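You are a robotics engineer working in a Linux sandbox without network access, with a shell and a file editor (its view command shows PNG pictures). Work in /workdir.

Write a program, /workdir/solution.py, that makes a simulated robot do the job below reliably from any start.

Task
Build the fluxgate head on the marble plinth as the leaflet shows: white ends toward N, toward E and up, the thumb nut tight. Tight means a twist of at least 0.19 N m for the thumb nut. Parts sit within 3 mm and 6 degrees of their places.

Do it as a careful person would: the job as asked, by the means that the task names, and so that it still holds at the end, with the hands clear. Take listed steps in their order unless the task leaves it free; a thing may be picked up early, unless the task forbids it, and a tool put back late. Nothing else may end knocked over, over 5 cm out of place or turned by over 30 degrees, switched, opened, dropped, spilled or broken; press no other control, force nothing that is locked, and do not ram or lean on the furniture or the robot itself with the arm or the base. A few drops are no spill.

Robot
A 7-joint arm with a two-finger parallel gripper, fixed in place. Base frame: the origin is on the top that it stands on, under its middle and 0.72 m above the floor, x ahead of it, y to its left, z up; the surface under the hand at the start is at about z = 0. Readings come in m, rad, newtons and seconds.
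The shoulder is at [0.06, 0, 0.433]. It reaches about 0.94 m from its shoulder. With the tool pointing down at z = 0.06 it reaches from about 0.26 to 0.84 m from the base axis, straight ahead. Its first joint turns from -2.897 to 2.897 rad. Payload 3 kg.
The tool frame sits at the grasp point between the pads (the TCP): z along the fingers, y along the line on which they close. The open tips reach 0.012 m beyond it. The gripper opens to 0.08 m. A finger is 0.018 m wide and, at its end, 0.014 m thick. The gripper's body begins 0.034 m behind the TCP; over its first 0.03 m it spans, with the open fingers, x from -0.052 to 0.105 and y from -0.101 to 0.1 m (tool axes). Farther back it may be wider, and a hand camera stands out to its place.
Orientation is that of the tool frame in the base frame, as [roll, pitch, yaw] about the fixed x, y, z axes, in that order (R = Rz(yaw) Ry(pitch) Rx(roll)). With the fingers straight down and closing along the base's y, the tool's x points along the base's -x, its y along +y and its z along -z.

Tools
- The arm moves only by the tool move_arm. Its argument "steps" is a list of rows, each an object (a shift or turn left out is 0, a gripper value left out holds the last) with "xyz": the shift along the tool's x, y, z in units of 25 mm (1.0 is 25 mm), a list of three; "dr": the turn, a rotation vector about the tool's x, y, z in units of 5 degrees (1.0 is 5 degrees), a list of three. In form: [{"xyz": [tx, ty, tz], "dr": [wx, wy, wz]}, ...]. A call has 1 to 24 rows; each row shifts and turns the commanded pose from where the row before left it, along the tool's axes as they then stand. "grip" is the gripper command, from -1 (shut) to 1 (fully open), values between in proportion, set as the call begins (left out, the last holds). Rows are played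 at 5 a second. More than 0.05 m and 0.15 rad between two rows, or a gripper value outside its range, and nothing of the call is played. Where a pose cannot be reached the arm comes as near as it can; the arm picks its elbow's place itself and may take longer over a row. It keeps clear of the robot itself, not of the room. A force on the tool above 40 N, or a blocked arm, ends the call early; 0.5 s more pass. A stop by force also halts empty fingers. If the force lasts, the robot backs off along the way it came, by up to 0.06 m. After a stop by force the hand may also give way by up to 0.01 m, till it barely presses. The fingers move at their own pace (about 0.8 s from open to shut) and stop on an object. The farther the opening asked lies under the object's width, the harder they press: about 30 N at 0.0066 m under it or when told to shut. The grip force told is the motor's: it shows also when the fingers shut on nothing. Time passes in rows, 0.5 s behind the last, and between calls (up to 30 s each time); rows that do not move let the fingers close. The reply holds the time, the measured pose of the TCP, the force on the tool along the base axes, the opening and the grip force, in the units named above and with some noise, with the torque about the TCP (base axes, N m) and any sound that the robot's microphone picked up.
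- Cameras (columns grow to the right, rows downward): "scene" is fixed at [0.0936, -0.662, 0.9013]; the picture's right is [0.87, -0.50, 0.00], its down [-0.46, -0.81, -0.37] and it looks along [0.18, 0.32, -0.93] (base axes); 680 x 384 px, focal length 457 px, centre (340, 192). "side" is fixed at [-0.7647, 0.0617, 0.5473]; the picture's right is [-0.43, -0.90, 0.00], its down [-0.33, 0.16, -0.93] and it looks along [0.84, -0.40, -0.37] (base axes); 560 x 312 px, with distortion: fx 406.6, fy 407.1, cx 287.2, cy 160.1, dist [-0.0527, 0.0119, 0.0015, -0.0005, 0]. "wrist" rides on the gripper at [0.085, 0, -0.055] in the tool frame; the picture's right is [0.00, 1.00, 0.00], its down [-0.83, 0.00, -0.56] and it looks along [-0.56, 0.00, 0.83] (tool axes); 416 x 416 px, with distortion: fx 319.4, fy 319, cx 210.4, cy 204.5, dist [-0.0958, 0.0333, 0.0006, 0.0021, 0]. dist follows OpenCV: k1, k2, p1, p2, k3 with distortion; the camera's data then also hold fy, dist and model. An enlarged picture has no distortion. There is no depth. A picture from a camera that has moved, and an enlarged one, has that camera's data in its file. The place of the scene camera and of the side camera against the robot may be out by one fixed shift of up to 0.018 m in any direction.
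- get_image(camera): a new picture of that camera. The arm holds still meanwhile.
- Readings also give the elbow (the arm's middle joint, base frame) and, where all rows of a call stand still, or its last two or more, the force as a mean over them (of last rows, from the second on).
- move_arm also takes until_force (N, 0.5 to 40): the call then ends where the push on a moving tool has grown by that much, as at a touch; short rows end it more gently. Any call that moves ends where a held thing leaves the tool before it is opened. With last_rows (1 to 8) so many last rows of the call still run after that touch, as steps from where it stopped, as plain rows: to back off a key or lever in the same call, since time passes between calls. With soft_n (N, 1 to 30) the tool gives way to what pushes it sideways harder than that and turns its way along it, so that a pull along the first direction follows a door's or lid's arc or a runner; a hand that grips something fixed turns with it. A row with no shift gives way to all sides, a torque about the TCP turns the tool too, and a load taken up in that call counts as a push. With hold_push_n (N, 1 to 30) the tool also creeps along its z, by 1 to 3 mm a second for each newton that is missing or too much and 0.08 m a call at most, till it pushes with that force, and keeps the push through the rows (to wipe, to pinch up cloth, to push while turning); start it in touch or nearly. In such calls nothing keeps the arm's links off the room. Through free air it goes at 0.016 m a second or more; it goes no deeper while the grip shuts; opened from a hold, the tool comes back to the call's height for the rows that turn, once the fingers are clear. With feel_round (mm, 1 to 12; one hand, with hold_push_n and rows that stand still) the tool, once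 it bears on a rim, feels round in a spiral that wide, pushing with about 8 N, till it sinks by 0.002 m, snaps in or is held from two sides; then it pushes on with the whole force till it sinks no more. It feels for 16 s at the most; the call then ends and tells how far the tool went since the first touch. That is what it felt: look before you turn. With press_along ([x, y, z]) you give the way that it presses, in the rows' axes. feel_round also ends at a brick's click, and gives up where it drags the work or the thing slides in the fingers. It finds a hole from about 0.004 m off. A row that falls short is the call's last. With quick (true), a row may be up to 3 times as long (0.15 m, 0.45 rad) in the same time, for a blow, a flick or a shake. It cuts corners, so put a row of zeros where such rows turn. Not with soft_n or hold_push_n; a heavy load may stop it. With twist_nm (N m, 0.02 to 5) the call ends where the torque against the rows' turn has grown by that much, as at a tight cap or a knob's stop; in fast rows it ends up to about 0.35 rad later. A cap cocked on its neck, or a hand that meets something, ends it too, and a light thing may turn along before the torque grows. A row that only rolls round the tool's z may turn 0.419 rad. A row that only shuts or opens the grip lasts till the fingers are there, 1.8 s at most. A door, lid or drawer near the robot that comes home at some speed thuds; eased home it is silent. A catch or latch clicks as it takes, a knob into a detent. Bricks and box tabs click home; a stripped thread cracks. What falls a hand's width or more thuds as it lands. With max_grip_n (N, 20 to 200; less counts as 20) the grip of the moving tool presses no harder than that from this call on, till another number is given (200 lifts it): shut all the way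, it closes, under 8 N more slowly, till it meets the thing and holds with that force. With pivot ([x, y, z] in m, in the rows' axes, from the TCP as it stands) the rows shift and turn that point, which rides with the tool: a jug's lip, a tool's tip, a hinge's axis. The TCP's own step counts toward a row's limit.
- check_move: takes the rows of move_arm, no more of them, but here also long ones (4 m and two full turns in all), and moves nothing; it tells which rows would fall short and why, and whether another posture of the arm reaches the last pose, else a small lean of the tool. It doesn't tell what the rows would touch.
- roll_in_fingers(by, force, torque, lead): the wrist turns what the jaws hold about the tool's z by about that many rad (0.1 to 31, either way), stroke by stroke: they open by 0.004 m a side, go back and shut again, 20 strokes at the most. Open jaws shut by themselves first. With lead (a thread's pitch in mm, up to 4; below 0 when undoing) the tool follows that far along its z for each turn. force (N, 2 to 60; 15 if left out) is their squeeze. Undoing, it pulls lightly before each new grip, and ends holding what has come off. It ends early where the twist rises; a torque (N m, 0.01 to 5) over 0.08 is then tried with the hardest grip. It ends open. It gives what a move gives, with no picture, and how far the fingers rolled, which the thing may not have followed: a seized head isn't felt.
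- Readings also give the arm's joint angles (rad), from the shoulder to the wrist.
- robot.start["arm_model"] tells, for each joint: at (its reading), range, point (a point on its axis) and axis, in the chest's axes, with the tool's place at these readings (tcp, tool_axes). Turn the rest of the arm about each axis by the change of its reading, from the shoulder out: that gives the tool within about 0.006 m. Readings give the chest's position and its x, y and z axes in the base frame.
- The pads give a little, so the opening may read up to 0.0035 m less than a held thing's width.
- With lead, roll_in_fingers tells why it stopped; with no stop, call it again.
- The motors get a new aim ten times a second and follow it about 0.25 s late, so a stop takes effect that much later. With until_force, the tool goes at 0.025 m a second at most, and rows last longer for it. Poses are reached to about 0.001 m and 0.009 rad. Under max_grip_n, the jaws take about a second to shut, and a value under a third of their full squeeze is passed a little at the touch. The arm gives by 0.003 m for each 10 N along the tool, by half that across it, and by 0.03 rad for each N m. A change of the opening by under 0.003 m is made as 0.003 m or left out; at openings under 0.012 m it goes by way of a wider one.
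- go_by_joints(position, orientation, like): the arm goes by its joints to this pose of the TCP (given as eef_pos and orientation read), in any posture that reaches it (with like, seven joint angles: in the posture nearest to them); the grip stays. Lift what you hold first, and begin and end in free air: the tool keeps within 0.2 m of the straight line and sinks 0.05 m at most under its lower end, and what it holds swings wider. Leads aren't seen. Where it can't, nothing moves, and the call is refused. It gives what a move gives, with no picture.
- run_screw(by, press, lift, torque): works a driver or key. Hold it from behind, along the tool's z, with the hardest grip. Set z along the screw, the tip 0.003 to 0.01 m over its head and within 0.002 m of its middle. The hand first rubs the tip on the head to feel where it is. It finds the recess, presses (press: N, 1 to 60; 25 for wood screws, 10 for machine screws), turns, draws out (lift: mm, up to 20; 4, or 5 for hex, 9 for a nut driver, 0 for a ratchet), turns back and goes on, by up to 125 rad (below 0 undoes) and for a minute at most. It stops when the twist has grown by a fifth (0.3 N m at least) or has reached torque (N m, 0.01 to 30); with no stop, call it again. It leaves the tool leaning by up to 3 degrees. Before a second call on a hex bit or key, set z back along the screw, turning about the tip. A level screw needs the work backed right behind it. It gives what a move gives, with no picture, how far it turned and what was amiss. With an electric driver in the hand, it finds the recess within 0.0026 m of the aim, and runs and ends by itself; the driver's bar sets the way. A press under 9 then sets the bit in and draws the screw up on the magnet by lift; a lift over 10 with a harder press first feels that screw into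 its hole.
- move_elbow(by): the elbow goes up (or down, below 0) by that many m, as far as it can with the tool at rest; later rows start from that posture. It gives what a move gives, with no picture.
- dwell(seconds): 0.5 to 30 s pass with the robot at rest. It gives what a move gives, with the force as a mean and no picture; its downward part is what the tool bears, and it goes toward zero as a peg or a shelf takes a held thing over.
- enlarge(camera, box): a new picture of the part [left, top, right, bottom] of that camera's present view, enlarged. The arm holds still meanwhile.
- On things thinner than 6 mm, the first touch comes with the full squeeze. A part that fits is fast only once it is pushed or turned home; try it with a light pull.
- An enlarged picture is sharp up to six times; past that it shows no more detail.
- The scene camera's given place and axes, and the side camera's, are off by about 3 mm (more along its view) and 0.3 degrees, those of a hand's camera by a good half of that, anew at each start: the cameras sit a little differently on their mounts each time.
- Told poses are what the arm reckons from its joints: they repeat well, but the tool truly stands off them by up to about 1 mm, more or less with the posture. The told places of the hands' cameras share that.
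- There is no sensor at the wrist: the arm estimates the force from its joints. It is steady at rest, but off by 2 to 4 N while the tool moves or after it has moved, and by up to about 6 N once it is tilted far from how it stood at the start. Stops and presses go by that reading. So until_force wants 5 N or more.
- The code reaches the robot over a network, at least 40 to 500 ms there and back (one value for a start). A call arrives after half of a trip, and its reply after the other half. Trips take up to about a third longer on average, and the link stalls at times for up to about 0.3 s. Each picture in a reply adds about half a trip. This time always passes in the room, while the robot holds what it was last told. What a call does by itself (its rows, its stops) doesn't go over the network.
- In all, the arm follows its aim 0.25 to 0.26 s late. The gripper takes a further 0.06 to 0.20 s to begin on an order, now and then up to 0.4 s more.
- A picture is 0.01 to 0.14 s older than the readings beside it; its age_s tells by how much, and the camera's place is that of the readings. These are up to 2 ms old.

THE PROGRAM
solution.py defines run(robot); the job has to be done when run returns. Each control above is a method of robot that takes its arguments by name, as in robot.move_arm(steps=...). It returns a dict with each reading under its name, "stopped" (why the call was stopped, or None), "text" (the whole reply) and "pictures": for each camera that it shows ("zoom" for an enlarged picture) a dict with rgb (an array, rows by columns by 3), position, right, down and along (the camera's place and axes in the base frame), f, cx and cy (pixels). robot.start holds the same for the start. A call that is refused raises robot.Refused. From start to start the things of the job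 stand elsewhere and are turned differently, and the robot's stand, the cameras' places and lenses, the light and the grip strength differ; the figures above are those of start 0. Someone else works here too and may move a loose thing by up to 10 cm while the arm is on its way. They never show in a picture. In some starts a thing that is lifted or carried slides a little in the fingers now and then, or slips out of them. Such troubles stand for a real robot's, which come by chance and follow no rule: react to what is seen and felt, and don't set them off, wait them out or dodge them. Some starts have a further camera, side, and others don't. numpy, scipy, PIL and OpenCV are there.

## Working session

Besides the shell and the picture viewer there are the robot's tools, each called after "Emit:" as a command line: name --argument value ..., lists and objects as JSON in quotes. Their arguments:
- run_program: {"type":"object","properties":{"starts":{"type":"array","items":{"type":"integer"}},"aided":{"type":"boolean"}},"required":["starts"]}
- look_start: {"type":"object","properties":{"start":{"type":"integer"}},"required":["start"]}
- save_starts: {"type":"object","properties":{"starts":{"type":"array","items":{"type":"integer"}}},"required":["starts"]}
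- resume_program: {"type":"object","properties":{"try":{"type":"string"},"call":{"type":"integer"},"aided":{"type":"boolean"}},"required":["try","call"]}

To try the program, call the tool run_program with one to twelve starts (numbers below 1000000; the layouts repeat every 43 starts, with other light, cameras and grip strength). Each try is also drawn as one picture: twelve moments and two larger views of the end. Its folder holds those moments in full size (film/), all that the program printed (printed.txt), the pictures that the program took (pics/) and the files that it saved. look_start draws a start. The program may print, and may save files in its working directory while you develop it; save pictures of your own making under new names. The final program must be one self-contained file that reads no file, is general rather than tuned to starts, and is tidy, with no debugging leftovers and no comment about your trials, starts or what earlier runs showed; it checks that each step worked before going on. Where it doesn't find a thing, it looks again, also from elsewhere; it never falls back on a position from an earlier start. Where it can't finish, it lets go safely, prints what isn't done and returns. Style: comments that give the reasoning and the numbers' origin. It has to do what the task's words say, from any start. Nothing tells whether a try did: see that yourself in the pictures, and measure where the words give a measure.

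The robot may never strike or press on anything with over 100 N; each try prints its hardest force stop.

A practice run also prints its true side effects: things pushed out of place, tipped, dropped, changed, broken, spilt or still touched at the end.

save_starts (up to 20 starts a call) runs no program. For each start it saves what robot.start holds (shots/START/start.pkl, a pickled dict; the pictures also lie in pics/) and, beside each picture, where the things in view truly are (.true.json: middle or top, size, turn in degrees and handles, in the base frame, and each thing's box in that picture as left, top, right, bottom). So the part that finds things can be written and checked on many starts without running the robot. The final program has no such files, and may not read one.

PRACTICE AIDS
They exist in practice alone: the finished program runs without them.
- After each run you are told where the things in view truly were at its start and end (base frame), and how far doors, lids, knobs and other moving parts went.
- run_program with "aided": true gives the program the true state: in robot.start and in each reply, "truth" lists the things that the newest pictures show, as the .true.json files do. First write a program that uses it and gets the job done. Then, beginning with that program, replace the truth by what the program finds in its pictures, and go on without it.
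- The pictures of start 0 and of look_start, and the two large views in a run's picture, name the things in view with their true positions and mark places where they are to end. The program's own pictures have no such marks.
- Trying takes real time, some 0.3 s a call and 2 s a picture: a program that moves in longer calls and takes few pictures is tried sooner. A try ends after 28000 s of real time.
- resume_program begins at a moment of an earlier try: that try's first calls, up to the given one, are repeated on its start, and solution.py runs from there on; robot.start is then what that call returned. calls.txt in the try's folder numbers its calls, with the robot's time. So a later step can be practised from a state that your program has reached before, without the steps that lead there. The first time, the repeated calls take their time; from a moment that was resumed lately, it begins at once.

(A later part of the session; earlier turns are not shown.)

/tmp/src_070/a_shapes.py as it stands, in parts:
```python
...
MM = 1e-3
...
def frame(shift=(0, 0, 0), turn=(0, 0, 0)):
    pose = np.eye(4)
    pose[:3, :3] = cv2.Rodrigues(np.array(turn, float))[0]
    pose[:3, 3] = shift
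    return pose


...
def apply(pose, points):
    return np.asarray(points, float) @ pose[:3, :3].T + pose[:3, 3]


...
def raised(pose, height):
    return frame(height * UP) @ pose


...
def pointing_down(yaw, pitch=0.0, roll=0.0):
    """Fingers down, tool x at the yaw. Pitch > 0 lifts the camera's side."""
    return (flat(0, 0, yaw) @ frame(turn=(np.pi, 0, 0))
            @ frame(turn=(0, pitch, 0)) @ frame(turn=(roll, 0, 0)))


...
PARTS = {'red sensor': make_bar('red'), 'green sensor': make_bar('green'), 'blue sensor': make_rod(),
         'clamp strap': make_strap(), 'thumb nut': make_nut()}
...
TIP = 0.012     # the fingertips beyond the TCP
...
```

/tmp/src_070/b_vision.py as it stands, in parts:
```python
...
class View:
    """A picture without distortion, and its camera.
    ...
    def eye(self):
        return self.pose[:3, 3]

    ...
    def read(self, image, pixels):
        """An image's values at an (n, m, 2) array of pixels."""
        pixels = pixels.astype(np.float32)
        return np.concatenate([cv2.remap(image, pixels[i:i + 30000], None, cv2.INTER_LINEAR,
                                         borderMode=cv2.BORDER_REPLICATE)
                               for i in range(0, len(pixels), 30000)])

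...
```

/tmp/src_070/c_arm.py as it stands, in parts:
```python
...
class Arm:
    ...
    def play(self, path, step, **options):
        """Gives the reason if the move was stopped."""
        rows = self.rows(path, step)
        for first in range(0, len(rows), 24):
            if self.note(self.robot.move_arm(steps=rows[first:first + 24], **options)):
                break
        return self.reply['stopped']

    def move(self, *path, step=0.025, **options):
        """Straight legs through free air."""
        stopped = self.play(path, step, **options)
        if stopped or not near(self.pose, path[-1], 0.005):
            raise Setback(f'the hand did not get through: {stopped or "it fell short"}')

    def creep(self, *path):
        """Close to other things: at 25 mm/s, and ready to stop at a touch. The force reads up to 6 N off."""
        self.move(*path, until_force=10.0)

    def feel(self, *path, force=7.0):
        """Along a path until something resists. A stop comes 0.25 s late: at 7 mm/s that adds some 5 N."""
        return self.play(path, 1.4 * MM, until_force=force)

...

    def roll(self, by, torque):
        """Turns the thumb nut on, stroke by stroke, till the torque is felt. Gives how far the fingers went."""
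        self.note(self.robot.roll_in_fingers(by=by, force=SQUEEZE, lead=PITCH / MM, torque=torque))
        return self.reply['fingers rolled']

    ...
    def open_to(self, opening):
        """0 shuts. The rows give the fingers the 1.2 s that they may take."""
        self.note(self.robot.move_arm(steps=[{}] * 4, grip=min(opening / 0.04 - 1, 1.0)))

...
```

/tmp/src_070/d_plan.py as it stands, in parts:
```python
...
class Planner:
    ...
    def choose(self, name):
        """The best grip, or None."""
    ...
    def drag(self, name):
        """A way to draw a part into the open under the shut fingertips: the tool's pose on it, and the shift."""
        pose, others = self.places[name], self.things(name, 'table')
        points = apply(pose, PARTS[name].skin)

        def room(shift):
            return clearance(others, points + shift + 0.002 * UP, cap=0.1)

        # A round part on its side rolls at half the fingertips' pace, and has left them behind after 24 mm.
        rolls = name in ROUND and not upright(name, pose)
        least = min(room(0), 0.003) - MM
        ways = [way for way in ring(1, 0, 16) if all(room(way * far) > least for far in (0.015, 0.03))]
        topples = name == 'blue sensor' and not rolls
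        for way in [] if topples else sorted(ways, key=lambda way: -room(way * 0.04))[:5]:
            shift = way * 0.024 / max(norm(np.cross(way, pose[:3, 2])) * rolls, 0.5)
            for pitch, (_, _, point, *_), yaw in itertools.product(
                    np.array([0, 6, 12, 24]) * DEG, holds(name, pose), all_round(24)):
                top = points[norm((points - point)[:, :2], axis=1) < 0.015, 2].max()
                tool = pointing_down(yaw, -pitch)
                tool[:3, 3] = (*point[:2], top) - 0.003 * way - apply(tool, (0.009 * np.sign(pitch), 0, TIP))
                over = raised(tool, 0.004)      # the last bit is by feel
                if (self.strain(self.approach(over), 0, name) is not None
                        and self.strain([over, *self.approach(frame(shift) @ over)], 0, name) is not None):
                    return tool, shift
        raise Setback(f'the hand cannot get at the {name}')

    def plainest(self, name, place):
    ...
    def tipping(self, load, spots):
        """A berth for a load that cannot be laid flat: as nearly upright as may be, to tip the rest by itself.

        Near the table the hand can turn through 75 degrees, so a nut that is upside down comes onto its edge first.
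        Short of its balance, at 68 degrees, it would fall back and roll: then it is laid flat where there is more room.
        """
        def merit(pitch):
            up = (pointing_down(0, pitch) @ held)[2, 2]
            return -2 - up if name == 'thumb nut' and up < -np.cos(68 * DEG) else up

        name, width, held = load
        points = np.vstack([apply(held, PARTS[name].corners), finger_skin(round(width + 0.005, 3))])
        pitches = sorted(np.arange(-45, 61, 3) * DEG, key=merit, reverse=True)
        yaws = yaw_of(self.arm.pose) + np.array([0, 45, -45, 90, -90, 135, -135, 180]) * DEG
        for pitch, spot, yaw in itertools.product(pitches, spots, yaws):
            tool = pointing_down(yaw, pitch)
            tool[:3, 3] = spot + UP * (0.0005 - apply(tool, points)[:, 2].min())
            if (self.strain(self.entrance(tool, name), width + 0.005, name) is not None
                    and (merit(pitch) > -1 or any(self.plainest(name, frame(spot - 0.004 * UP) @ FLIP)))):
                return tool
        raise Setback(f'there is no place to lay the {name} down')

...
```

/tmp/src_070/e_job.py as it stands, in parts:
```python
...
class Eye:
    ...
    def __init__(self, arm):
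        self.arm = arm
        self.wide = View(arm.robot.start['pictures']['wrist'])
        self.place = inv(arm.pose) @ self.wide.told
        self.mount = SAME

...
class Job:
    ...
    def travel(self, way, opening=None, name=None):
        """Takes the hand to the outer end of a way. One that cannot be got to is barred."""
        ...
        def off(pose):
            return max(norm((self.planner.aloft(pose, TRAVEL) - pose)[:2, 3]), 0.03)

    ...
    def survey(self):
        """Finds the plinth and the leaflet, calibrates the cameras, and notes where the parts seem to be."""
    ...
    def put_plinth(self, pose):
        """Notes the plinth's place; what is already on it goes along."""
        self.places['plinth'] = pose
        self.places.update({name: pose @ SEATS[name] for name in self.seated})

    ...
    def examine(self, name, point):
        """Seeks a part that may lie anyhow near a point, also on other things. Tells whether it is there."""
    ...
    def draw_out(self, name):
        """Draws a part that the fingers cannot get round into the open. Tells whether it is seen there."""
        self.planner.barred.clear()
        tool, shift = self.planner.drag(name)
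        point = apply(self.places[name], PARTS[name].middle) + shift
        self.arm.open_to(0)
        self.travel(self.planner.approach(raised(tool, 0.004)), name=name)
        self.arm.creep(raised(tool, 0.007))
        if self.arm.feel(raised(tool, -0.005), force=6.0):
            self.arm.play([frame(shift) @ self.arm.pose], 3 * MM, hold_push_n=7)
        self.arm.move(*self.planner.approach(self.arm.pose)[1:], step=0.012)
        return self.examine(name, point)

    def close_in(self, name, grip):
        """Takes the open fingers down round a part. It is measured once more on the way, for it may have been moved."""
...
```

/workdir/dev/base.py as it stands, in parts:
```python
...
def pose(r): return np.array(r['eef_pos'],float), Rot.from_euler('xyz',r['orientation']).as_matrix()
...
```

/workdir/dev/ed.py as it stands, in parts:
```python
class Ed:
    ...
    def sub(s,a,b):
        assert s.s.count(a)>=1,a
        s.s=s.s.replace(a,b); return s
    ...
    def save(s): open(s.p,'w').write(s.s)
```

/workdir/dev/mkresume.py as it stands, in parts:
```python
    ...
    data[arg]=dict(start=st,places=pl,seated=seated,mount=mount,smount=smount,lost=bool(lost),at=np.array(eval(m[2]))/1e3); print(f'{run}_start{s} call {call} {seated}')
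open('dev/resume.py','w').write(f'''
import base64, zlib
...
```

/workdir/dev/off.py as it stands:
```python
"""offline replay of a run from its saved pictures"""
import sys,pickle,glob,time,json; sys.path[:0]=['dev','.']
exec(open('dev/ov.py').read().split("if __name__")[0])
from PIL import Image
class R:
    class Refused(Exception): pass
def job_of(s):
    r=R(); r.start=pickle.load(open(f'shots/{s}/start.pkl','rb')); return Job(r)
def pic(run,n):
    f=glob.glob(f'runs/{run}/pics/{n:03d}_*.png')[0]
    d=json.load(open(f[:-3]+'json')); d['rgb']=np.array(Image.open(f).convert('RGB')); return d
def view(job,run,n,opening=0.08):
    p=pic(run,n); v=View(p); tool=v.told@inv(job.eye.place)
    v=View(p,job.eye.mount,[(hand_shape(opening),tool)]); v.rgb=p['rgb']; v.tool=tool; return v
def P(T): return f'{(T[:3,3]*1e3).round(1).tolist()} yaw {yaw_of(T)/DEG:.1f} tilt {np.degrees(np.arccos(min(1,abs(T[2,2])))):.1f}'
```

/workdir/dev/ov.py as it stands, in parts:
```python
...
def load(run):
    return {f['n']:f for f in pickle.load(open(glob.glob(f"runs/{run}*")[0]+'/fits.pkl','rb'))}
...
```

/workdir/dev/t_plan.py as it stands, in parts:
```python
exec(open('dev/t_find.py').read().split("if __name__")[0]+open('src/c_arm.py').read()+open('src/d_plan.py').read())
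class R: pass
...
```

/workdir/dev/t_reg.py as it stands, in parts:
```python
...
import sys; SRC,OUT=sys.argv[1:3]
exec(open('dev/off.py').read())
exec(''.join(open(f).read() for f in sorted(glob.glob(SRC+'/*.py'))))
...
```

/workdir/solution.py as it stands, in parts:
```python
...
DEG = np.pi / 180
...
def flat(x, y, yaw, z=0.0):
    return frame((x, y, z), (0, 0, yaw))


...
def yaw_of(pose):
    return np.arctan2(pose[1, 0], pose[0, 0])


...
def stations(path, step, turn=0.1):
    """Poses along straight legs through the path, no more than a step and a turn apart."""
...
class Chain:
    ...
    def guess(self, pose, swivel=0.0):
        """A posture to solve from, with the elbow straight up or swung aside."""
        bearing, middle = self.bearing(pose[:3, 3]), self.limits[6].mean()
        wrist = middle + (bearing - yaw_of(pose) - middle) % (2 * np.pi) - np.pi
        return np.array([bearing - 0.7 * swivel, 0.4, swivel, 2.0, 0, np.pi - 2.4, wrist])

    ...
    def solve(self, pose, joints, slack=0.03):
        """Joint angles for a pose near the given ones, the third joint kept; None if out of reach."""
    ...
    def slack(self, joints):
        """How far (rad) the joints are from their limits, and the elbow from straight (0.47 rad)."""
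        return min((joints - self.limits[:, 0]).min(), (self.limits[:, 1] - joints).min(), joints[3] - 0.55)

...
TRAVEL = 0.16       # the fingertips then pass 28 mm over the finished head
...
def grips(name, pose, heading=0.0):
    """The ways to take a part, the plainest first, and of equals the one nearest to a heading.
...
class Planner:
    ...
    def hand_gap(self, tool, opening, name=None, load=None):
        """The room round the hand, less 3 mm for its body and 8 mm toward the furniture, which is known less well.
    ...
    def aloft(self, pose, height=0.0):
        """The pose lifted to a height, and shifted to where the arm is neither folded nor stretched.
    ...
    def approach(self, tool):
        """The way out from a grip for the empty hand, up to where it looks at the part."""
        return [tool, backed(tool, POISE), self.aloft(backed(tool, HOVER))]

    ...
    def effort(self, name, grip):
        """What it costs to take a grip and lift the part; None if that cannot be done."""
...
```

Emit:
run_program --starts '[429,427,472,470,387,388,389,390,391,392,393,394]'

```text
start 429: the program ran to its end; ended at 559 s after 237 calls; force stops 0; side effects: none; picture: runs/070_start429/film.png
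truly, at the start (base frame, m): marble plinth middle [0.098, -0.525, 0.05], turned -86.0 degrees; fluxgate sensor middle [-0.044, -0.338, 0.008], turned -127.0 degrees; fluxgate sensor middle [0.272, -0.454, 0.008], turned 110.0 degrees; fluxgate sensor middle [0.325, -0.542, 0.043], turned -69.0 degrees; clamp strap middle [0.193, -0.744, 0.019], turned 49.0 degrees; thumb nut middle [0.254, -0.624, 0.007], turned -10.0 degrees; leaflet middle [0.439, -0.347, 0.133], turned -46.0 degrees
truly, at the end (base frame, m): marble plinth middle [0.098, -0.525, 0.05], turned -86.0 degrees; fluxgate sensor middle [0.098, -0.525, 0.052], turned 4.0 degrees; fluxgate sensor middle [0.098, -0.524, 0.069], turned -86.0 degrees; fluxgate sensor middle [0.134, -0.556, 0.082], turned -96.0 degrees; clamp strap middle [0.1, -0.526, 0.082], turned -41.0 degrees; thumb nut middle [0.062, -0.493, 0.093], turned -30.0 degrees; sensor block middle [0.325, -0.542, 0.01], turned -69.0 degrees; strap rest middle [0.192, -0.745, 0.007], turned 49.0 degrees; leaflet middle [0.439, -0.347, 0.133], turned -46.0 degrees
The head is built and the thumb nut is tight.

start 427: the program ran to its end; ended at 853 s after 356 calls; force stops 0; side effects: none; picture: runs/070_start427/film.png
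truly, at the start (base frame, m): marble plinth middle [0.341, -0.407, 0.05], turned -40.0 degrees; fluxgate sensor middle [0.229, -0.512, 0.008], turned -176.0 degrees; fluxgate sensor middle [0.382, -0.289, 0.008], turned 153.0 degrees; fluxgate sensor middle [0.47, -0.321, 0.043], turned -39.0 degrees; clamp strap middle [0.413, -0.594, 0.019], turned 15.0 degrees; thumb nut middle [0.578, -0.272, 0.007], turned -139.0 degrees; strap rest middle [0.411, -0.594, 0.007], turned 15.0 degrees
truly, at the end (base frame, m): marble plinth middle [0.341, -0.407, 0.05], turned -40.0 degrees; fluxgate sensor middle [0.34, -0.407, 0.052], turned 49.0 degrees; fluxgate sensor middle [0.34, -0.407, 0.069], turned -40.0 degrees; fluxgate sensor middle [0.389, -0.403, 0.082], turned -48.0 degrees; clamp strap middle [0.343, -0.408, 0.082], turned 5.0 degrees; thumb nut middle [0.293, -0.411, 0.093], turned -145.0 degrees; sensor block middle [0.47, -0.321, 0.01], turned -39.0 degrees; strap rest middle [0.411, -0.594, 0.007], turned 15.0 degrees; leaflet middle [0.428, -0.059, 0.133], turned -43.0 degrees
Once more: the red sensor has moved.
Once more: the arm did not get there: the held thing left the tool; the commanded pose is now the measured one.
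The head is built and the thumb nut is tight.

start 472: the program ran to its end; ended at 552 s after 220 calls; force stops 0; side effects: none; picture: runs/070_start472/film.png
truly, at the start (base frame, m): marble plinth middle [0.098, -0.525, 0.05], turned -86.0 degrees; fluxgate sensor middle [-0.044, -0.338, 0.008], turned -127.0 degrees; fluxgate sensor middle [0.272, -0.454, 0.008], turned 110.0 degrees; fluxgate sensor middle [0.325, -0.542, 0.043], turned -69.0 degrees; clamp strap middle [0.193, -0.744, 0.019], turned 49.0 degrees; thumb nut middle [0.254, -0.624, 0.007], turned -10.0 degrees; sensor block middle [0.325, -0.542, 0.01], turned -69.0 degrees; strap rest middle [0.192, -0.745, 0.007], turned 49.0 degrees; leaflet middle [0.439, -0.347, 0.133], turned -46.0 degrees
truly, at the end (base frame, m): marble plinth middle [0.098, -0.525, 0.05], turned -86.0 degrees; fluxgate sensor middle [0.098, -0.525, 0.052], turned 4.0 degrees; fluxgate sensor middle [0.098, -0.525, 0.069], turned -86.0 degrees; fluxgate sensor middle [0.135, -0.556, 0.082], turned -95.0 degrees; clamp strap middle [0.099, -0.527, 0.082], turned -41.0 degrees; thumb nut middle [0.062, -0.493, 0.093], turned -32.0 degrees; sensor block middle [0.325, -0.542, 0.01], turned -69.0 degrees; strap rest middle [0.192, -0.746, 0.007], turned 49.0 degrees; leaflet middle [0.439, -0.347, 0.133], turned -46.0 degrees
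Once more: there is no free way for the arm.
Once more: there is no free way for the arm.
The head is built and the thumb nut is tight.

start 470: the program ran to its end; ended at 700 s after 310 calls; force stops 0; side effects: none; picture: runs/070_start470/film.png
truly, at the start (base frame, m): marble plinth middle [0.341, -0.407, 0.05], turned -40.0 degrees; fluxgate sensor middle [0.229, -0.512, 0.008], turned -176.0 degrees; fluxgate sensor middle [0.382, -0.289, 0.008], turned 153.0 degrees; fluxgate sensor middle [0.47, -0.321, 0.043], turned -39.0 degrees; clamp strap middle [0.413, -0.594, 0.019], turned 15.0 degrees; thumb nut middle [0.578, -0.272, 0.007], turned -139.0 degrees; sensor block middle [0.47, -0.321, 0.01], turned -39.0 degrees; leaflet middle [0.428, -0.058, 0.133], turned -43.0 degrees; strap rest middle [0.411, -0.594, 0.007], turned 15.0 degrees
truly, at the end (base frame, m): marble plinth middle [0.34, -0.406, 0.05], turned -41.0 degrees; fluxgate sensor middle [0.34, -0.406, 0.052], turned 49.0 degrees; fluxgate sensor middle [0.34, -0.406, 0.069], turned -41.0 degrees; fluxgate sensor middle [0.388, -0.403, 0.082], turned -49.0 degrees; clamp strap middle [0.342, -0.407, 0.082], turned 4.0 degrees; thumb nut middle [0.292, -0.409, 0.093], turned 111.0 degrees; sensor block middle [0.47, -0.321, 0.01], turned -39.0 degrees; strap rest middle [0.411, -0.594, 0.007], turned 15.0 degrees; leaflet middle [0.428, -0.058, 0.133], turned -43.0 degrees
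Once more: the arm did not get there: the held thing left the tool; the commanded pose is now the measured one.
The head is built and the thumb nut is tight.

start 387: the program ran to its end; ended at 687 s after 292 calls; force stops 0; side effects: none; picture: runs/070_start387/film.png
truly, at the start (base frame, m): marble plinth middle [0.201, -0.457, 0.05], turned -46.0 degrees; fluxgate sensor middle [0.073, -0.234, 0.008], turned 84.0 degrees; fluxgate sensor middle [0.283, -0.294, 0.008], turned 44.0 degrees; fluxgate sensor middle [0.381, -0.425, 0.043], turned -34.0 degrees; clamp strap middle [0.404, -0.504, 0.019], turned 27.0 degrees; thumb nut middle [0.163, -0.201, 0.007], turned 93.0 degrees; sensor block middle [0.381, -0.425, 0.01], turned -34.0 degrees
truly, at the end (base frame, m): marble plinth middle [0.201, -0.457, 0.05], turned -46.0 degrees; fluxgate sensor middle [0.201, -0.457, 0.052], turned 43.0 degrees; fluxgate sensor middle [0.201, -0.457, 0.069], turned -46.0 degrees; fluxgate sensor middle [0.249, -0.459, 0.082], turned -51.0 degrees; clamp strap middle [0.203, -0.458, 0.082], turned -2.0 degrees; thumb nut middle [0.153, -0.456, 0.093], turned -5.0 degrees; sensor block middle [0.381, -0.425, 0.01], turned -34.0 degrees; strap rest middle [0.402, -0.505, 0.007], turned 27.0 degrees; leaflet middle [0.496, -0.236, 0.133], turned -66.0 degrees
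The head is built and the thumb nut is tight.

start 388: the program ran to its end; ended at 552 s after 242 calls; force stops 0; side effects: none; picture: runs/070_start388/film.png
truly, at the start (base frame, m): marble plinth middle [0.643, 0.069, 0.05], turned -176.0 degrees; fluxgate sensor middle [0.602, 0.222, 0.008], turned -54.0 degrees; fluxgate sensor middle [0.503, 0.055, 0.008], turned -103.0 degrees; fluxgate sensor middle [0.682, 0.271, 0.043], turned 3.0 degrees; clamp strap middle [0.793, 0.248, 0.019], turned 56.0 degrees; thumb nut middle [0.807, 0.12, 0.007], turned -94.0 degrees
truly, at the end (base frame, m): marble plinth middle [0.642, 0.07, 0.05], turned -175.0 degrees; fluxgate sensor middle [0.643, 0.069, 0.052], turned -85.0 degrees; fluxgate sensor middle [0.643, 0.07, 0.069], turned -175.0 degrees; fluxgate sensor middle [0.612, 0.033, 0.082], turned -23.0 degrees; clamp strap middle [0.64, 0.067, 0.082], turned -130.0 degrees; thumb nut middle [0.673, 0.106, 0.093], turned -101.0 degrees; sensor block middle [0.682, 0.271, 0.01], turned 3.0 degrees; strap rest middle [0.791, 0.246, 0.007], turned 56.0 degrees; leaflet middle [0.651, 0.465, 0.133], turned 3.0 degrees
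Once more: the green sensor has moved.
The head is built and the thumb nut is tight.

start 389: the program ran to its end; ended at 529 s after 222 calls; force stops 0; side effects: none; picture: runs/070_start389/film.png
truly, at the start (base frame, m): marble plinth middle [0.215, -0.353, 0.05], turned -123.0 degrees; fluxgate sensor middle [0.034, -0.207, 0.008], turned -33.0 degrees; fluxgate sensor middle [0.116, -0.442, 0.008], turned 153.0 degrees; fluxgate sensor middle [0.374, -0.436, 0.043], turned -36.0 degrees; clamp strap middle [0.464, -0.459, 0.019], turned 29.0 degrees; thumb nut middle [0.4, -0.316, 0.007], turned -133.0 degrees; leaflet middle [0.376, -0.114, 0.133], turned -44.0 degrees; sensor block middle [0.374, -0.436, 0.01], turned -36.0 degrees; strap rest middle [0.462, -0.46, 0.007], turned 29.0 degrees
truly, at the end (base frame, m): marble plinth middle [0.215, -0.353, 0.05], turned -123.0 degrees; fluxgate sensor middle [0.216, -0.353, 0.052], turned -33.0 degrees; fluxgate sensor middle [0.216, -0.353, 0.069], turned -123.0 degrees; fluxgate sensor middle [0.226, -0.4, 0.082], turned -57.0 degrees; clamp strap middle [0.216, -0.356, 0.082], turned -78.0 degrees; thumb nut middle [0.205, -0.306, 0.093], turned 153.0 degrees; sensor block middle [0.374, -0.436, 0.01], turned -36.0 degrees; leaflet middle [0.376, -0.114, 0.133], turned -44.0 degrees; strap rest middle [0.462, -0.46, 0.007], turned 29.0 degrees
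The head is built and the thumb nut is tight.

start 390: the program ran to its end; ended at 715 s after 340 calls; force stops 0; side effects: none; picture: runs/070_start390/film.png
truly, at the start (base frame, m): marble plinth middle [0.585, -0.056, 0.05], turned -18.0 degrees; fluxgate sensor middle [0.498, 0.152, 0.008], turned 52.0 degrees; fluxgate sensor middle [0.339, 0.109, 0.008], turned -60.0 degrees; fluxgate sensor middle [0.768, 0.179, 0.043], turned -6.0 degrees; clamp strap middle [0.894, 0.077, 0.019], turned 108.0 degrees; thumb nut middle [0.632, 0.126, 0.007], turned 68.0 degrees; leaflet middle [0.774, 0.342, 0.133], turned -10.0 degrees; sensor block middle [0.768, 0.179, 0.01], turned -6.0 degrees
truly, at the end (base frame, m): marble plinth middle [0.584, -0.056, 0.05], turned -18.0 degrees; fluxgate sensor middle [0.585, -0.055, 0.052], turned 72.0 degrees; fluxgate sensor middle [0.585, -0.056, 0.069], turned -18.0 degrees; fluxgate sensor middle [0.628, -0.034, 0.082], turned -165.0 degrees; clamp strap middle [0.586, -0.055, 0.082], turned 27.0 degrees; thumb nut middle [0.541, -0.077, 0.093], turned 48.0 degrees; sensor block middle [0.768, 0.179, 0.01], turned -6.0 degrees; strap rest middle [0.894, 0.074, 0.007], turned 111.0 degrees
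Once more: the hand did not get through: stopped in row 4: the held thing left the tool; the commanded pose is now the measured one.
Once more: the arm did not get there: the held thing left the tool; the commanded pose is now the measured one.
Once more: the arm did not get there: the held thing left the tool; the commanded pose is now the measured one.
The head is built and the thumb nut is tight.

start 391: the program ran to its end; ended at 556 s after 224 calls; force stops 0; side effects: none; picture: runs/070_start391/film.png
truly, at the start (base frame, m): marble plinth middle [0.284, -0.299, 0.05], turned 137.0 degrees; fluxgate sensor middle [0.213, -0.122, 0.008], turned -168.0 degrees; fluxgate sensor middle [0.093, -0.215, 0.008], turned 101.0 degrees; fluxgate sensor middle [0.382, -0.388, 0.043], turned -75.0 degrees; clamp strap middle [0.496, -0.26, 0.019], turned 64.0 degrees; thumb nut middle [0.301, -0.137, 0.007], turned -94.0 degrees; sensor block middle [0.383, -0.388, 0.01], turned -75.0 degrees
truly, at the end (base frame, m): marble plinth middle [0.284, -0.299, 0.05], turned 137.0 degrees; fluxgate sensor middle [0.284, -0.299, 0.052], turned -133.0 degrees; fluxgate sensor middle [0.284, -0.299, 0.069], turned 137.0 degrees; fluxgate sensor middle [0.237, -0.301, 0.082], turned -164.0 degrees; clamp strap middle [0.283, -0.3, 0.082], turned -178.0 degrees; thumb nut middle [0.332, -0.297, 0.093], turned 153.0 degrees; sensor block middle [0.383, -0.388, 0.01], turned -75.0 degrees; strap rest middle [0.495, -0.262, 0.007], turned 64.0 degrees; leaflet middle [0.475, -0.009, 0.133], turned -36.0 degrees
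The head is built and the thumb nut is tight.

start 392: the program ran to its end; ended at 486 s after 216 calls; force stops 0; side effects: none; picture: runs/070_start392/film.png
truly, at the start (base frame, m): marble plinth middle [0.438, 0.507, 0.05], turned 151.0 degrees; fluxgate sensor middle [0.264, 0.394, 0.008], turned 142.0 degrees; fluxgate sensor middle [0.139, 0.475, 0.008], turned 166.0 degrees; fluxgate sensor middle [0.269, 0.567, 0.043], turned 39.0 degrees; clamp strap middle [0.414, 0.739, 0.019], turned 111.0 degrees; thumb nut middle [0.293, 0.465, 0.007], turned 0.0 degrees; sensor block middle [0.269, 0.567, 0.01], turned 39.0 degrees
truly, at the end (base frame, m): marble plinth middle [0.438, 0.506, 0.05], turned 150.0 degrees; fluxgate sensor middle [0.438, 0.506, 0.052], turned -120.0 degrees; fluxgate sensor middle [0.438, 0.506, 0.069], turned 150.0 degrees; fluxgate sensor middle [0.392, 0.494, 0.082], turned 24.0 degrees; clamp strap middle [0.437, 0.506, 0.082], turned -165.0 degrees; thumb nut middle [0.484, 0.519, 0.093], turned -24.0 degrees; sensor block middle [0.269, 0.567, 0.01], turned 39.0 degrees; strap rest middle [0.414, 0.737, 0.007], turned 111.0 degrees
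The head is built and the thumb nut is tight.

start 393: the program ran to its end; ended at 466 s after 218 calls; force stops 0; side effects: none; picture: runs/070_start393/film.png
truly, at the start (base frame, m): marble plinth middle [0.467, -0.044, 0.05], turned 1.0 degrees; fluxgate sensor middle [0.33, -0.184, 0.008], turned 151.0 degrees; fluxgate sensor middle [0.275, -0.03, 0.008], turned 43.0 degrees; fluxgate sensor middle [0.603, 0.097, 0.043], turned 7.0 degrees; clamp strap middle [0.659, -0.16, 0.019], turned 67.0 degrees; thumb nut middle [0.586, 0.029, 0.007], turned -36.0 degrees
truly, at the end (base frame, m): marble plinth middle [0.467, -0.044, 0.05], turned 1.0 degrees; fluxgate sensor middle [0.467, -0.045, 0.052], turned 91.0 degrees; fluxgate sensor middle [0.467, -0.044, 0.069], turned 1.0 degrees; fluxgate sensor middle [0.501, -0.009, 0.082], turned -7.0 degrees; clamp strap middle [0.469, -0.043, 0.082], turned 46.0 degrees; thumb nut middle [0.434, -0.079, 0.093], turned -60.0 degrees; strap rest middle [0.658, -0.162, 0.007], turned 67.0 degrees; sensor block middle [0.603, 0.097, 0.01], turned 7.0 degrees; leaflet middle [0.485, 0.246, 0.133], turned -1.0 degrees
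The head is built and the thumb nut is tight.

start 394: the program ran to its end; ended at 1597 s after 660 calls; force stops 0; side effects: none; picture: runs/070_start394/film.png
truly, at the start (base frame, m): marble plinth middle [0.349, -0.37, 0.05], turned -177.0 degrees; fluxgate sensor middle [0.3, -0.211, 0.008], turned 174.0 degrees; fluxgate sensor middle [0.192, -0.349, 0.008], turned -150.0 degrees; fluxgate sensor middle [0.54, -0.217, 0.043], turned 1.0 degrees; clamp strap middle [0.638, -0.267, 0.019], turned 100.0 degrees; thumb nut middle [0.229, -0.141, 0.007], turned -179.0 degrees; leaflet middle [0.408, 0.028, 0.133], turned -16.0 degrees; sensor block middle [0.54, -0.217, 0.01], turned 1.0 degrees
truly, at the end (base frame, m): marble plinth middle [0.349, -0.37, 0.05], turned -177.0 degrees; fluxgate sensor middle [0.349, -0.37, 0.052], turned -87.0 degrees; fluxgate sensor middle [0.349, -0.37, 0.069], turned -177.0 degrees; fluxgate sensor middle [0.317, -0.406, 0.082], turned -26.0 degrees; clamp strap middle [0.348, -0.372, 0.082], turned -131.0 degrees; thumb nut middle [0.381, -0.334, 0.093], turned 25.0 degrees; sensor block middle [0.54, -0.217, 0.01], turned 1.0 degrees; strap rest middle [0.638, -0.269, 0.007], turned 100.0 degrees; leaflet middle [0.408, 0.028, 0.133], turned -16.0 degrees
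Once more: the thumb nut has moved.
Once more: the hand cannot get at the thumb nut.
Once more: the hand cannot get at the thumb nut.
Once more: the hand cannot get at the thumb nut.
Once more: the hand cannot get at the thumb nut.
Once more: the hand cannot get at the thumb nut.
Once more: the hand cannot get at the thumb nut.
Once more: the hand cannot get at the thumb nut.
Once more: the hand cannot get at the thumb nut.
Once more: the hand cannot get at the thumb nut.
Once more: the hand cannot get at the thumb nut.
Once more: the hand cannot get at the thumb nut.
Once more: the hand cannot get at the thumb nut.
Once more: the hand cannot get at the thumb nut.
Once more: the hand cannot get at the thumb nut.
Once more: the hand cannot get at the thumb nut.
Once more: the hand cannot get at the thumb nut.
Once more: the hand cannot get at the thumb nut.
Once more: the hand cannot get at the thumb nut.
Once more: the hand cannot get at the thumb nut.
Once more: the hand cannot get at the thumb nut.
Once more: the hand cannot get at the thumb nut.
Once more: the hand cannot get at the thumb nut.
Once more: the hand cannot get at the thumb nut.
Once more: the hand cannot get at the thumb nut.
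Once more: the hand cannot get at the thumb nut.
Once more: the hand cannot get at the thumb nut.
The head is built and the thumb nut is tight.
```

```bash
cd /workdir; awk '$1>175 && $1<290 {printf "%s:%s:%s ",$1,$2,substr($4,1,5)}' runs/070_start394/calls.txt; echo; echo;  awk '$1>540 && $1<620 {printf "%s:%s:%s ",$1,$2,substr($4,1,5)}' runs/070_start394/calls.txt; echo; ls runs/070_start394/pics/*.png | xargs -n1 basename | sed 's/.png//;s/_zoom//' | tr '\n' ' '
```

```text
176:334.3:go_by 177:335.8:dwell 178:336.2:enlar 179:342.6:go_by 180:344.1:dwell 181:344.6:enlar 182:349.6:dwell 183:352.2:go_by 184:354.6:go_by 185:355.0:get_i 186:358.4:move_ 187:360.8:go_by 188:363.1:go_by 189:364.5:dwell 190:365.0:enlar 191:368.8:go_by 192:370.3:dwell 193:370.7:enlar 194:377.1:go_by 195:378.5:dwell 196:379.0:enlar 197:383.9:dwell 198:386.6:go_by 199:389.0:go_by 200:389.4:get_i 201:392.6:move_ 202:395.0:go_by 203:397.2:go_by 204:398.7:dwell 205:399.1:enlar 206:403.0:go_by 207:404.5:dwell 208:404.9:enlar 209:411.2:go_by 210:412.7:dwell 211:413.1:enlar 212:418.2:dwell 213:420.8:go_by 214:423.2:go_by 215:423.7:get_i 216:426.9:move_ 217:429.4:go_by 218:431.6:go_by 219:433.1:dwell 220:433.5:enlar 221:437.4:go_by 222:438.9:dwell 223:439.4:enlar 224:445.7:go_by 225:447.2:dwell 226:447.7:enlar 227:454.0:dwell 228:456.6:go_by 229:459.2:go_by 230:459.6:get_i 231:462.9:move_ 232:465.3:go_by 233:467.6:go_by 234:469.0:dwell 235:469.5:enlar 236:473.3:go_by 237:474.8:dwell 238:475.2:enlar 239:481.6:go_by 240:483.0:dwell 241:483.5:enlar 242:489.4:dwell 243:492.1:go_by 244:494.5:go_by 245:495.0:get_i 246:498.3:move_ 247:500.7:go_by 248:502.9:go_by 249:504.4:dwell 250:504.9:enlar 251:508.8:go_by 252:510.2:dwell 253:510.7:enlar 254:517.0:go_by 255:518.4:dwell 256:518.9:enlar 257:523.8:dwell 258:526.4:go_by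 259:528.8:go_by 260:529.2:get_i 261:532.5:move_ 262:534.9:go_by 263:537.1:go_by 264:538.6:dwell 265:539.0:enlar 266:542.9:go_by 267:544.3:dwell 268:544.8:enlar 269:551.1:go_by 270:552.6:dwell 271:553.1:enlar 272:558.3:dwell 273:560.9:go_by 274:563.3:go_by 275:563.8:get_i 276:567.1:move_ 277:569.6:go_by 278:571.8:go_by 279:573.3:dwell 280:573.8:enlar 281:577.6:go_by 282:579.1:dwell 283:579.5:enlar 284:585.8:go_by 285:587.2:dwell 286:587.7:enlar 287:593.0:dwell 288:595.5:go_by 289:598.1:go_by 

541:1183.7:enlar 542:1189.3:dwell 543:1192.3:go_by 544:1194.8:go_by 545:1195.3:get_i 546:1198.8:move_ 547:1201.4:go_by 548:1203.7:go_by 549:1205.1:dwell 550:1205.6:enlar 551:1209.5:go_by 552:1211.0:dwell 553:1211.4:enlar 554:1217.8:go_by 555:1219.2:dwell 556:1219.7:enlar 557:1225.3:dwell 558:1228.1:go_by 559:1230.5:go_by 560:1230.9:get_i 561:1234.5:move_ 562:1236.9:go_by 563:1239.1:go_by 564:1240.6:dwell 565:1241.1:enlar 566:1245.0:go_by 567:1246.5:dwell 568:1246.9:enlar 569:1253.3:go_by 570:1254.7:dwell 571:1255.2:enlar 572:1263.8:go_by 573:1265.5:go_by 574:1266.0:check 575:1268.2:move_ 576:1271.2:move_ 577:1272.7:dwell 578:1273.2:enlar 579:1274.7:move_ 580:1277.5:move_ 581:1279.6:move_ 582:1281.4:move_ 583:1283.4:move_ 584:1284.8:dwell 585:1285.3:enlar 586:1290.4:move_ 587:1292.9:go_by 588:1295.3:go_by 589:1296.8:go_by 590:1302.6:move_ 591:1308.3:move_ 592:1310.0:move_ 593:1312.0:move_ 594:1314.3:move_ 595:1325.1:move_ 596:1327.5:go_by 597:1330.0:go_by 598:1331.5:go_by 599:1333.0:dwell 600:1333.4:enlar 601:1336.5:check 602:1338.4:move_ 603:1341.4:move_ 604:1342.8:dwell 605:1343.2:enlar 606:1344.8:move_ 607:1347.3:move_ 608:1349.3:move_ 609:1351.0:move_ 610:1353.0:move_ 611:1354.4:dwell 612:1355.0:enlar 613:1359.2:move_ 614:1361.0:go_by 615:1362.5:dwell 616:1363.0:enlar 617:1363.7:enlar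 618:1366.9:move_ 619:1368.3:dwell 
000_scene 000_side 000_wrist 004_scene 009 013 017 021_scene 028 034 043 050 051 055 056 064 065 071 077 086 092 093 097 098 107 109 114 120 129 134 135 139 140 148 149 154 159 167 172 173 176 177 185 186 191 196 198 204_scene 209 212 216 220_scene 225 228 232 236_scene 241 244 248 252_scene 257 260 264 268_scene 273 276 279 284_scene 289 292 295 300_scene 305 308 311 316_scene 321 324 327 332_scene 337 340 343 348_scene 353 356 359 364_scene 369 372 375 380_scene 385 388 391 395_scene 400 403 406 410_scene 415 418 421 425_scene 430 433 436 440_scene 445 448 451 455_scene 460 463 466 470_scene 475 478 481 485_scene 490 493 496 500_scene 505 508 511 515_scene 520 523 526 530_scene 535 538 541 545_scene 550 553 556 560_scene 565 568 571 575_scene 580 583 586 590_scene 595 598 601 605_scene 610 613 616 623 630 646 651 658 662 663 667 668 706 707 
```

View /workdir/runs/070_start394/film.png

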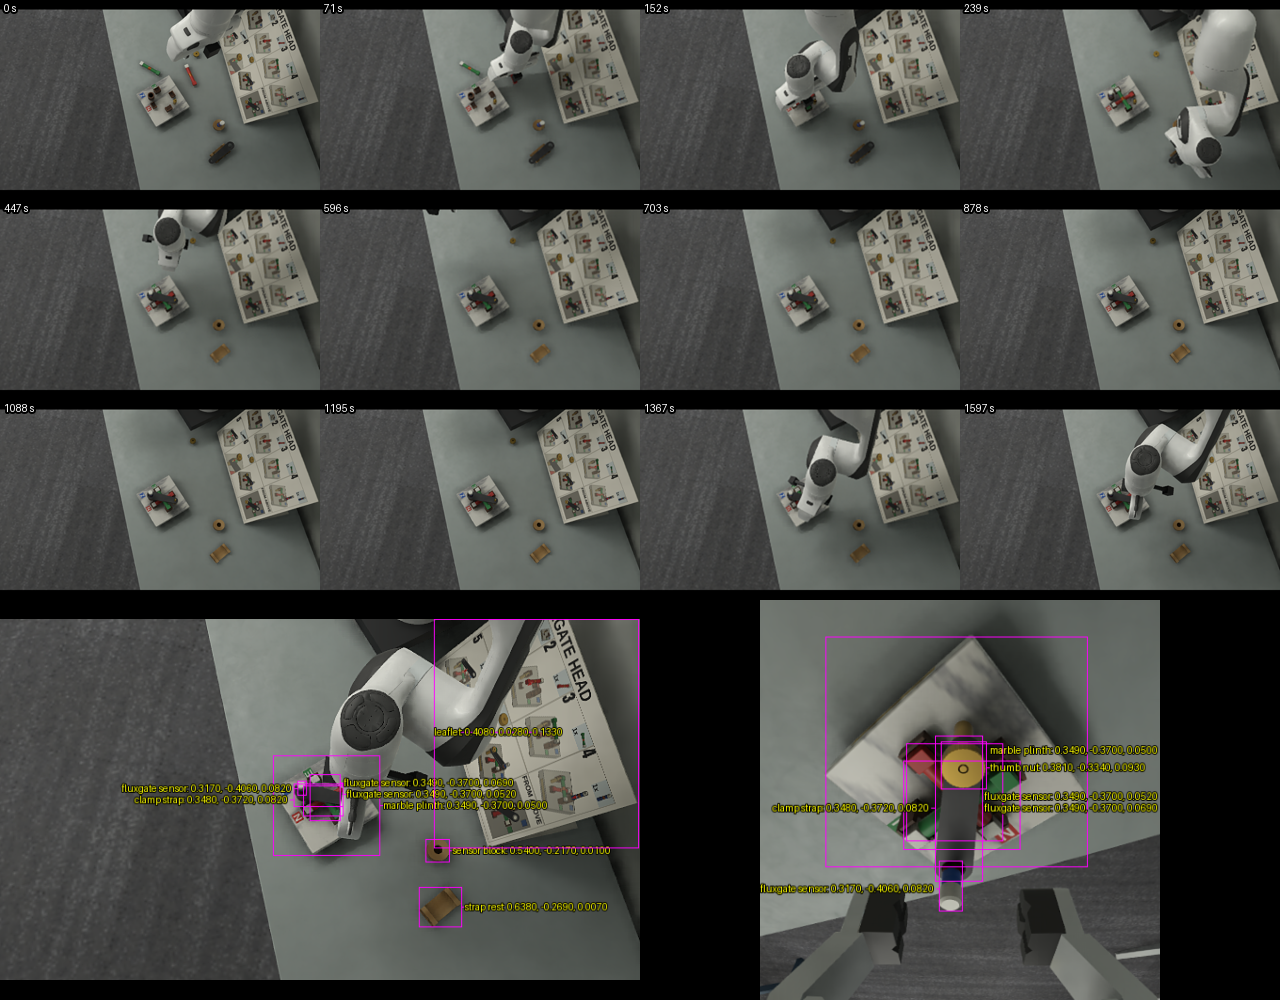

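Emit:
save_starts --starts '[394,472]'

```text
shots/394: start.pkl, pics/000_scene.true.json, pics/000_wrist.true.json, pics/000_side.true.json
shots/472: start.pkl, pics/000_scene.true.json, pics/000_wrist.true.json, pics/000_side.true.json
```

```bash
cd /workdir && cat > /tmp/r394.py <<'E'
exec(open('dev/off.py').read())
job=job_of(394); run='070_start394'
scenes=iter([4,21]); 
job.overviews=lambda scene=True: iter([View(pic(run,next(scenes)),job.scene_mount)]) if scene else iter([])
job.circle=lambda p:[view(job,run,n) for n in (9,13,17)]
job.survey()
job.seated=list(PARTS)[:4]; job.put_plinth(job.places['plinth'])
job.arm.open_to=lambda o:None
out=[]
for ns in ((209,212,216),(595,598,601),(610,613,616)):
    job.circle=lambda p:[view(job,run,n) for n in ns]
    print(job.examine('thumb nut',np.array([.2,-.12,.01])), P(job.places['thumb nut']), job.places['thumb nut'][:3,2].round(2))
    out.append(dict(job.places))
    g=job.planner.choose('thumb nut'); print(g and (g.cost,P(g.tool)))
for n in (196,198,623,630): print(n,P(view(job,run,n).tool))
pickle.dump((out,job.eye.mount,job.scene_mount),open('/tmp/s394.pkl','wb'))
E
python /tmp/r394.py
```

```text
True [167.7, -122.4, 0.7] yaw 5.1 tilt 4.6 [ 0.06 -0.05  1.  ]
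None
True [167.7, -122.0, 0.3] yaw 35.6 tilt 6.1 [ 0.08 -0.07  0.99]
None
True [168.3, -122.5, 0.7] yaw -2.4 tilt 2.9 [ 0.03 -0.04  1.  ]
None
196 [234.3, -140.4, 41.8] yaw 0.0 tilt 11.9
198 [234.2, -140.4, 41.8] yaw 0.0 tilt 11.9
623 [184.2, -132.2, 37.4] yaw 150.2 tilt 45.1
630 [201.2, -142.6, 78.2] yaw 150.2 tilt 45.1
```

```bash
cd /workdir && cat > /tmp/r394b.py <<'E'
exec(open('dev/off.py').read())
import solution as S
job=job_of(394); out,_,_=pickle.load(open('/tmp/s394.pkl','rb')); job.places.update(out[0]); pl=job.planner; name='thumb nut'
job.places[name]=flat(.168,-.122,0)
bw=S.both_ways
S.both_ways=lambda *d: bw(*d,52,60) if 35 in d else bw(*d)
for g in grips(name,job.places[name]):
    pitch=np.degrees(np.arcsin(g.tool[2,0])); roll=np.degrees(np.arcsin(g.tool[2,1]))
    if abs(roll)>1: continue
    path=pl.approach(g.tool); path=[*path,pl.aloft(path[-1],TRAVEL)]
    gaps=[round(min(pl.hand_gap(p,g.opening,name) for p in [a,*stations([a,b],.015,.15)])*1e3,1) for a,b in zip(path,path[1:])]
    if min(gaps)<-8: continue
    sl=[]
    for sw in (0,.4,-.4,.8,-.8):
        j=pl.chain.guess(path[0],sw); r=[]
        for p in path:
            j=pl.chain.solve(p,j,slack=-1)
            if j is None: break
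            r.append(round(float(pl.chain.slack(j)),2))
        sl.append(min(r) if len(r)==4 else None)
    print(round(yaw_of(g.tool)/DEG),round(pitch),gaps,sl,pl.effort(name,g), None if j is None else pl.chain.solve(path[0],pl.chain.guess(path[0]),slack=-1).round(2))
E
python /tmp/r394b.py 2>&1 | sed 's/np.float64//g' | cut -c1-200 | tail -40
```

```text
135 35 [(-5.9), (2.8), (14.4)] [0.21, 0.21, 0.21, 0.21, 0.21] None [-0.89  0.68  0.    2.81 -0.22  0.27  0.13]
150 35 [(-5.7), (9.4), (23.9)] [0.21, 0.21, 0.21, 0.22, 0.21] None [-0.91  0.69  0.    2.77 -0.71  0.33  0.37]
165 35 [(-5.7), (15.6), (35.0)] [0.21, 0.22, None, 0.22, None] None None
-165 35 [(-5.7), (5.1), (24.6)] [0.17, 0.2, 0.12, 0.22, None] None None
180 35 [(-5.7), (15.6), (33.8)] [0.19, 0.22, None, 0.23, None] None None
120 45 [(-6.3), (4.9), (14.8)] [0.29, 0.29, 0.29, 0.29, 0.3] None [-0.89  0.71  0.    2.7   0.23  0.52 -0.09]
135 45 [(-0.9), (10.1), (21.0)] [0.29, 0.29, 0.29, 0.3, 0.3] None [-0.84  0.71  0.    2.7  -0.07  0.52  0.03]
150 45 [(-0.9), (16.9), (32.1)] [0.28, 0.28, 0.28, 0.29, 0.28] None [-0.78  0.71  0.    2.7  -0.37  0.53  0.13]
165 45 [(-0.9), (17.5), (42.9)] [0.25, 0.25, 0.24, 0.26, 0.22] None [-0.72  0.72  0.    2.69 -0.64  0.55  0.23]
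-165 45 [(-0.9), (10.9), (11.1)] [0.23, 0.23, None, 0.25, None] None None
180 45 [(-0.9), (15.6), (23.2)] [0.22, 0.23, 0.21, 0.24, None] None None
```

```bash
cd /workdir && grep -n "def pointing_down" -A6 src/a_shapes.py; grep -n "HAND_SKIN" -B12 -A3 src/a_shapes.py | head -50; python - <<'E'
import sys; sys.path.insert(0,'dev')
from ed import Ed
Ed('src/d_plan.py').sub('np.array([0, 6, 12, 24]) * DEG, holds','np.array([0, 6, 12, 24, -45, -52]) * DEG, holds').save()
E
./build.sh; cat > /tmp/r394c.py <<'E'
exec(open('dev/off.py').read())
job=job_of(394); out,_,_=pickle.load(open('/tmp/s394.pkl','rb')); job.places.update(out[0]); pl=job.planner; name='thumb nut'
for x,y in ((.172,-.122),(.168,-.122),(.16,-.122),(.15,-.122),(.14,-.122),(.13,-.122),(.1,-.168),(.1,-.155),(.1,-.145),(.03,-.16)):
    job.places[name]=flat(x,y,0); t=time.time()
    g=pl.choose(name)
    try: tool,shift=pl.drag(name); r=P(tool),shift.round(3)
    except Setback as e: r=None
    print(x,y,g and P(g.tool),r,round(time.time()-t,1))
E
python /tmp/r394c.py
```

```text
104:def pointing_down(yaw, pitch=0.0, roll=0.0):
105-    """Fingers down, tool x at the yaw. Pitch > 0 lifts the camera's side."""
106-    return (flat(0, 0, yaw) @ frame(turn=(np.pi, 0, 0))
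107-            @ frame(turn=(0, pitch, 0)) @ frame(turn=(roll, 0, 0)))
108-
109-
110-# ---------------------------------------------------------------- models
364-            for x, inner, outer, zs in ((9, 0, 14, (-8, 12)), (10, 4, 20, (-20, -8)), (10.5, 6, 26, (-34, -20)))]
365-
366-
367-def skin(boxes, step):
368-    """Points on the boxes' faces, at most a step (mm) apart."""
369-    points = []
370-    for spans in boxes:
371-        grid = box(*[np.linspace(a, b, int(np.ceil(abs(b - a) / step)) + 1) for a, b in spans])
372-        points.append(grid[np.isclose(grid[:, :, None], np.array(spans)).any((1, 2))])
373-    return np.vstack(points) * MM
374-
375-
376:HAND_SKIN = np.vstack([skin(HAND_BOXES[:1], 6), skin(HAND_BOXES[1:], 12)])
377-
378-
379-@lru_cache(maxsize=None)
0.172 -0.122 None ('[170.8, -123.1, 27.8] yaw 150.0 tilt 45.0', array([0.048, 0.   , 0.   ])) 0.4
0.168 -0.122 None ('[166.8, -123.1, 27.8] yaw 150.0 tilt 45.0', array([0.048, 0.   , 0.   ])) 0.4
0.16 -0.122 None ('[159.0, -122.5, 27.8] yaw 165.0 tilt 45.0', array([0.048, 0.   , 0.   ])) 0.4
0.15 -0.122 None ('[149.1, -122.0, 27.8] yaw 180.0 tilt 45.0', array([0.048, 0.   , 0.   ])) 0.4
0.14 -0.122 None ('[140.9, -122.0, 27.5] yaw -180.0 tilt 52.0', array([0.048, 0.   , 0.   ])) 0.4
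0.13 -0.122 None None 1.2
0.1 -0.168 None ('[97.0, -170.1, 27.8] yaw 90.0 tilt 45.0', array([0.048, 0.   , 0.   ])) 0.4
0.1 -0.155 None ('[97.0, -157.1, 27.8] yaw 90.0 tilt 45.0', array([0.048, 0.   , 0.   ])) 0.4
0.1 -0.145 None ('[97.0, -147.1, 27.8] yaw 90.0 tilt 45.0', array([0.048, 0.   , 0.   ])) 0.4
0.03 -0.16 None ('[32.1, -160.0, 27.8] yaw 90.0 tilt 45.0', array([-0.034, -0.034,  0.   ])) 0.4
```

```bash
cd /workdir && python - <<'E'
import sys; sys.path.insert(0,'dev')
from ed import Ed
e=Ed('src/d_plan.py')
e.sub('np.array([0, 6, 12, 24, -45, -52]) * DEG, holds','np.array([0, -6, -12, -24, 45, 52]) * DEG, holds')
e.sub('tool = pointing_down(yaw, -pitch)\n','tool = pointing_down(yaw, pitch)\n')
e.sub('(0.009 * np.sign(pitch), 0, TIP)','(-0.009 * np.sign(pitch), 0, TIP)')
e.sub('''                    return tool, shift
''','''                    return tool, shift
        self.barred.clear()     # with nothing else left, what has failed gets another try
''')
e.save()
e=Ed('src/e_job.py')
s=open('src/e_job.py').read()
old=s[s.index('        self.planner.barred.clear()\n        tool, shift'):s.index('        self.arm.move(*self.planner.approach(self.arm.pose)')]
e.sub(old,'''        tool, shift = self.planner.drag(name)
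        point = apply(self.places[name], PARTS[name].middle) + shift
        way = self.planner.approach(raised(tool, 0.004))
        self.arm.open_to(0)
        self.travel(way, name=name)
        self.planner.barred.append((way[0], 10 * DEG))      # should the part stay where it is
        with suppress(Setback):
            self.arm.creep(way[1], raised(tool, 0.007))
            if self.arm.feel(raised(tool, -0.005), force=6.0):
                self.arm.wipe(shift)
''').save()
e=Ed('src/c_arm.py')
e.sub('''    def roll(self''','''    def wipe(self, shift):
        """Sideways, pressing down lightly."""
        self.play([frame(shift) @ self.pose], 3 * MM, hold_push_n=7, press_along=(-self.pose[2, :3]).tolist())

    def roll(self''').save()
E
cat > /tmp/mk394.py <<'E'
exec(open('dev/off.py').read())
import base64,zlib
out,mount,smount=pickle.load(open('/tmp/s394.pkl','rb')); st=pickle.load(open('shots/394/start.pkl','rb')); pl=out[0]
for p in st['pictures'].values(): p['rgb']=np.zeros_like(p['rgb'])
data={'a':dict(start=st,places=pl,seated=list(PARTS)[:4],mount=mount,smount=smount,lost=False,at=np.zeros(3))}
src=open('dev/mkresume.py').read(); exec(src[src.index("open('dev/resume.py','w')"):])
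E
./build.sh; python /tmp/mk394.py && ./build.sh dev/hooks.py dev/resume.py
```

```text
(no output)
```

Emit:
resume_program --try "070_start394" --call 182

```text
start 394: the program ran to its end; ended at 758 s after 118 calls; force stops 0; side effects: none; picture: runs/072_start394/film.png
truly, at the start (base frame, m): marble plinth middle [0.349, -0.37, 0.05], turned -177.0 degrees; fluxgate sensor middle [0.3, -0.211, 0.008], turned 174.0 degrees; fluxgate sensor middle [0.192, -0.349, 0.008], turned -150.0 degrees; fluxgate sensor middle [0.54, -0.217, 0.043], turned 1.0 degrees; clamp strap middle [0.638, -0.267, 0.019], turned 100.0 degrees; thumb nut middle [0.229, -0.141, 0.007], turned -179.0 degrees; leaflet middle [0.408, 0.028, 0.133], turned -16.0 degrees; sensor block middle [0.54, -0.217, 0.01], turned 1.0 degrees
truly, at the end (base frame, m): marble plinth middle [0.349, -0.37, 0.05], turned -177.0 degrees; fluxgate sensor middle [0.349, -0.37, 0.052], turned -87.0 degrees; fluxgate sensor middle [0.349, -0.37, 0.069], turned -177.0 degrees; fluxgate sensor middle [0.317, -0.405, 0.082], turned -26.0 degrees; clamp strap middle [0.348, -0.372, 0.082], turned -131.0 degrees; thumb nut middle [0.381, -0.334, 0.093], turned 84.0 degrees; sensor block middle [0.54, -0.217, 0.01], turned 1.0 degrees; strap rest middle [0.638, -0.269, 0.007], turned 100.0 degrees; leaflet middle [0.408, 0.028, 0.133], turned -16.0 degrees
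examine === thumb nut True real 440s
examine === thumb nut True real 491s
draw_out === thumb nut True real 491s
set_aside ===   real 560s
The head is built and the thumb nut is tight.
real 1126s
elbow gap 0.136 at (354.9, [-2.24, -0.25, -0.07, 2.61, -0.02, 0.78, 0.02])
```

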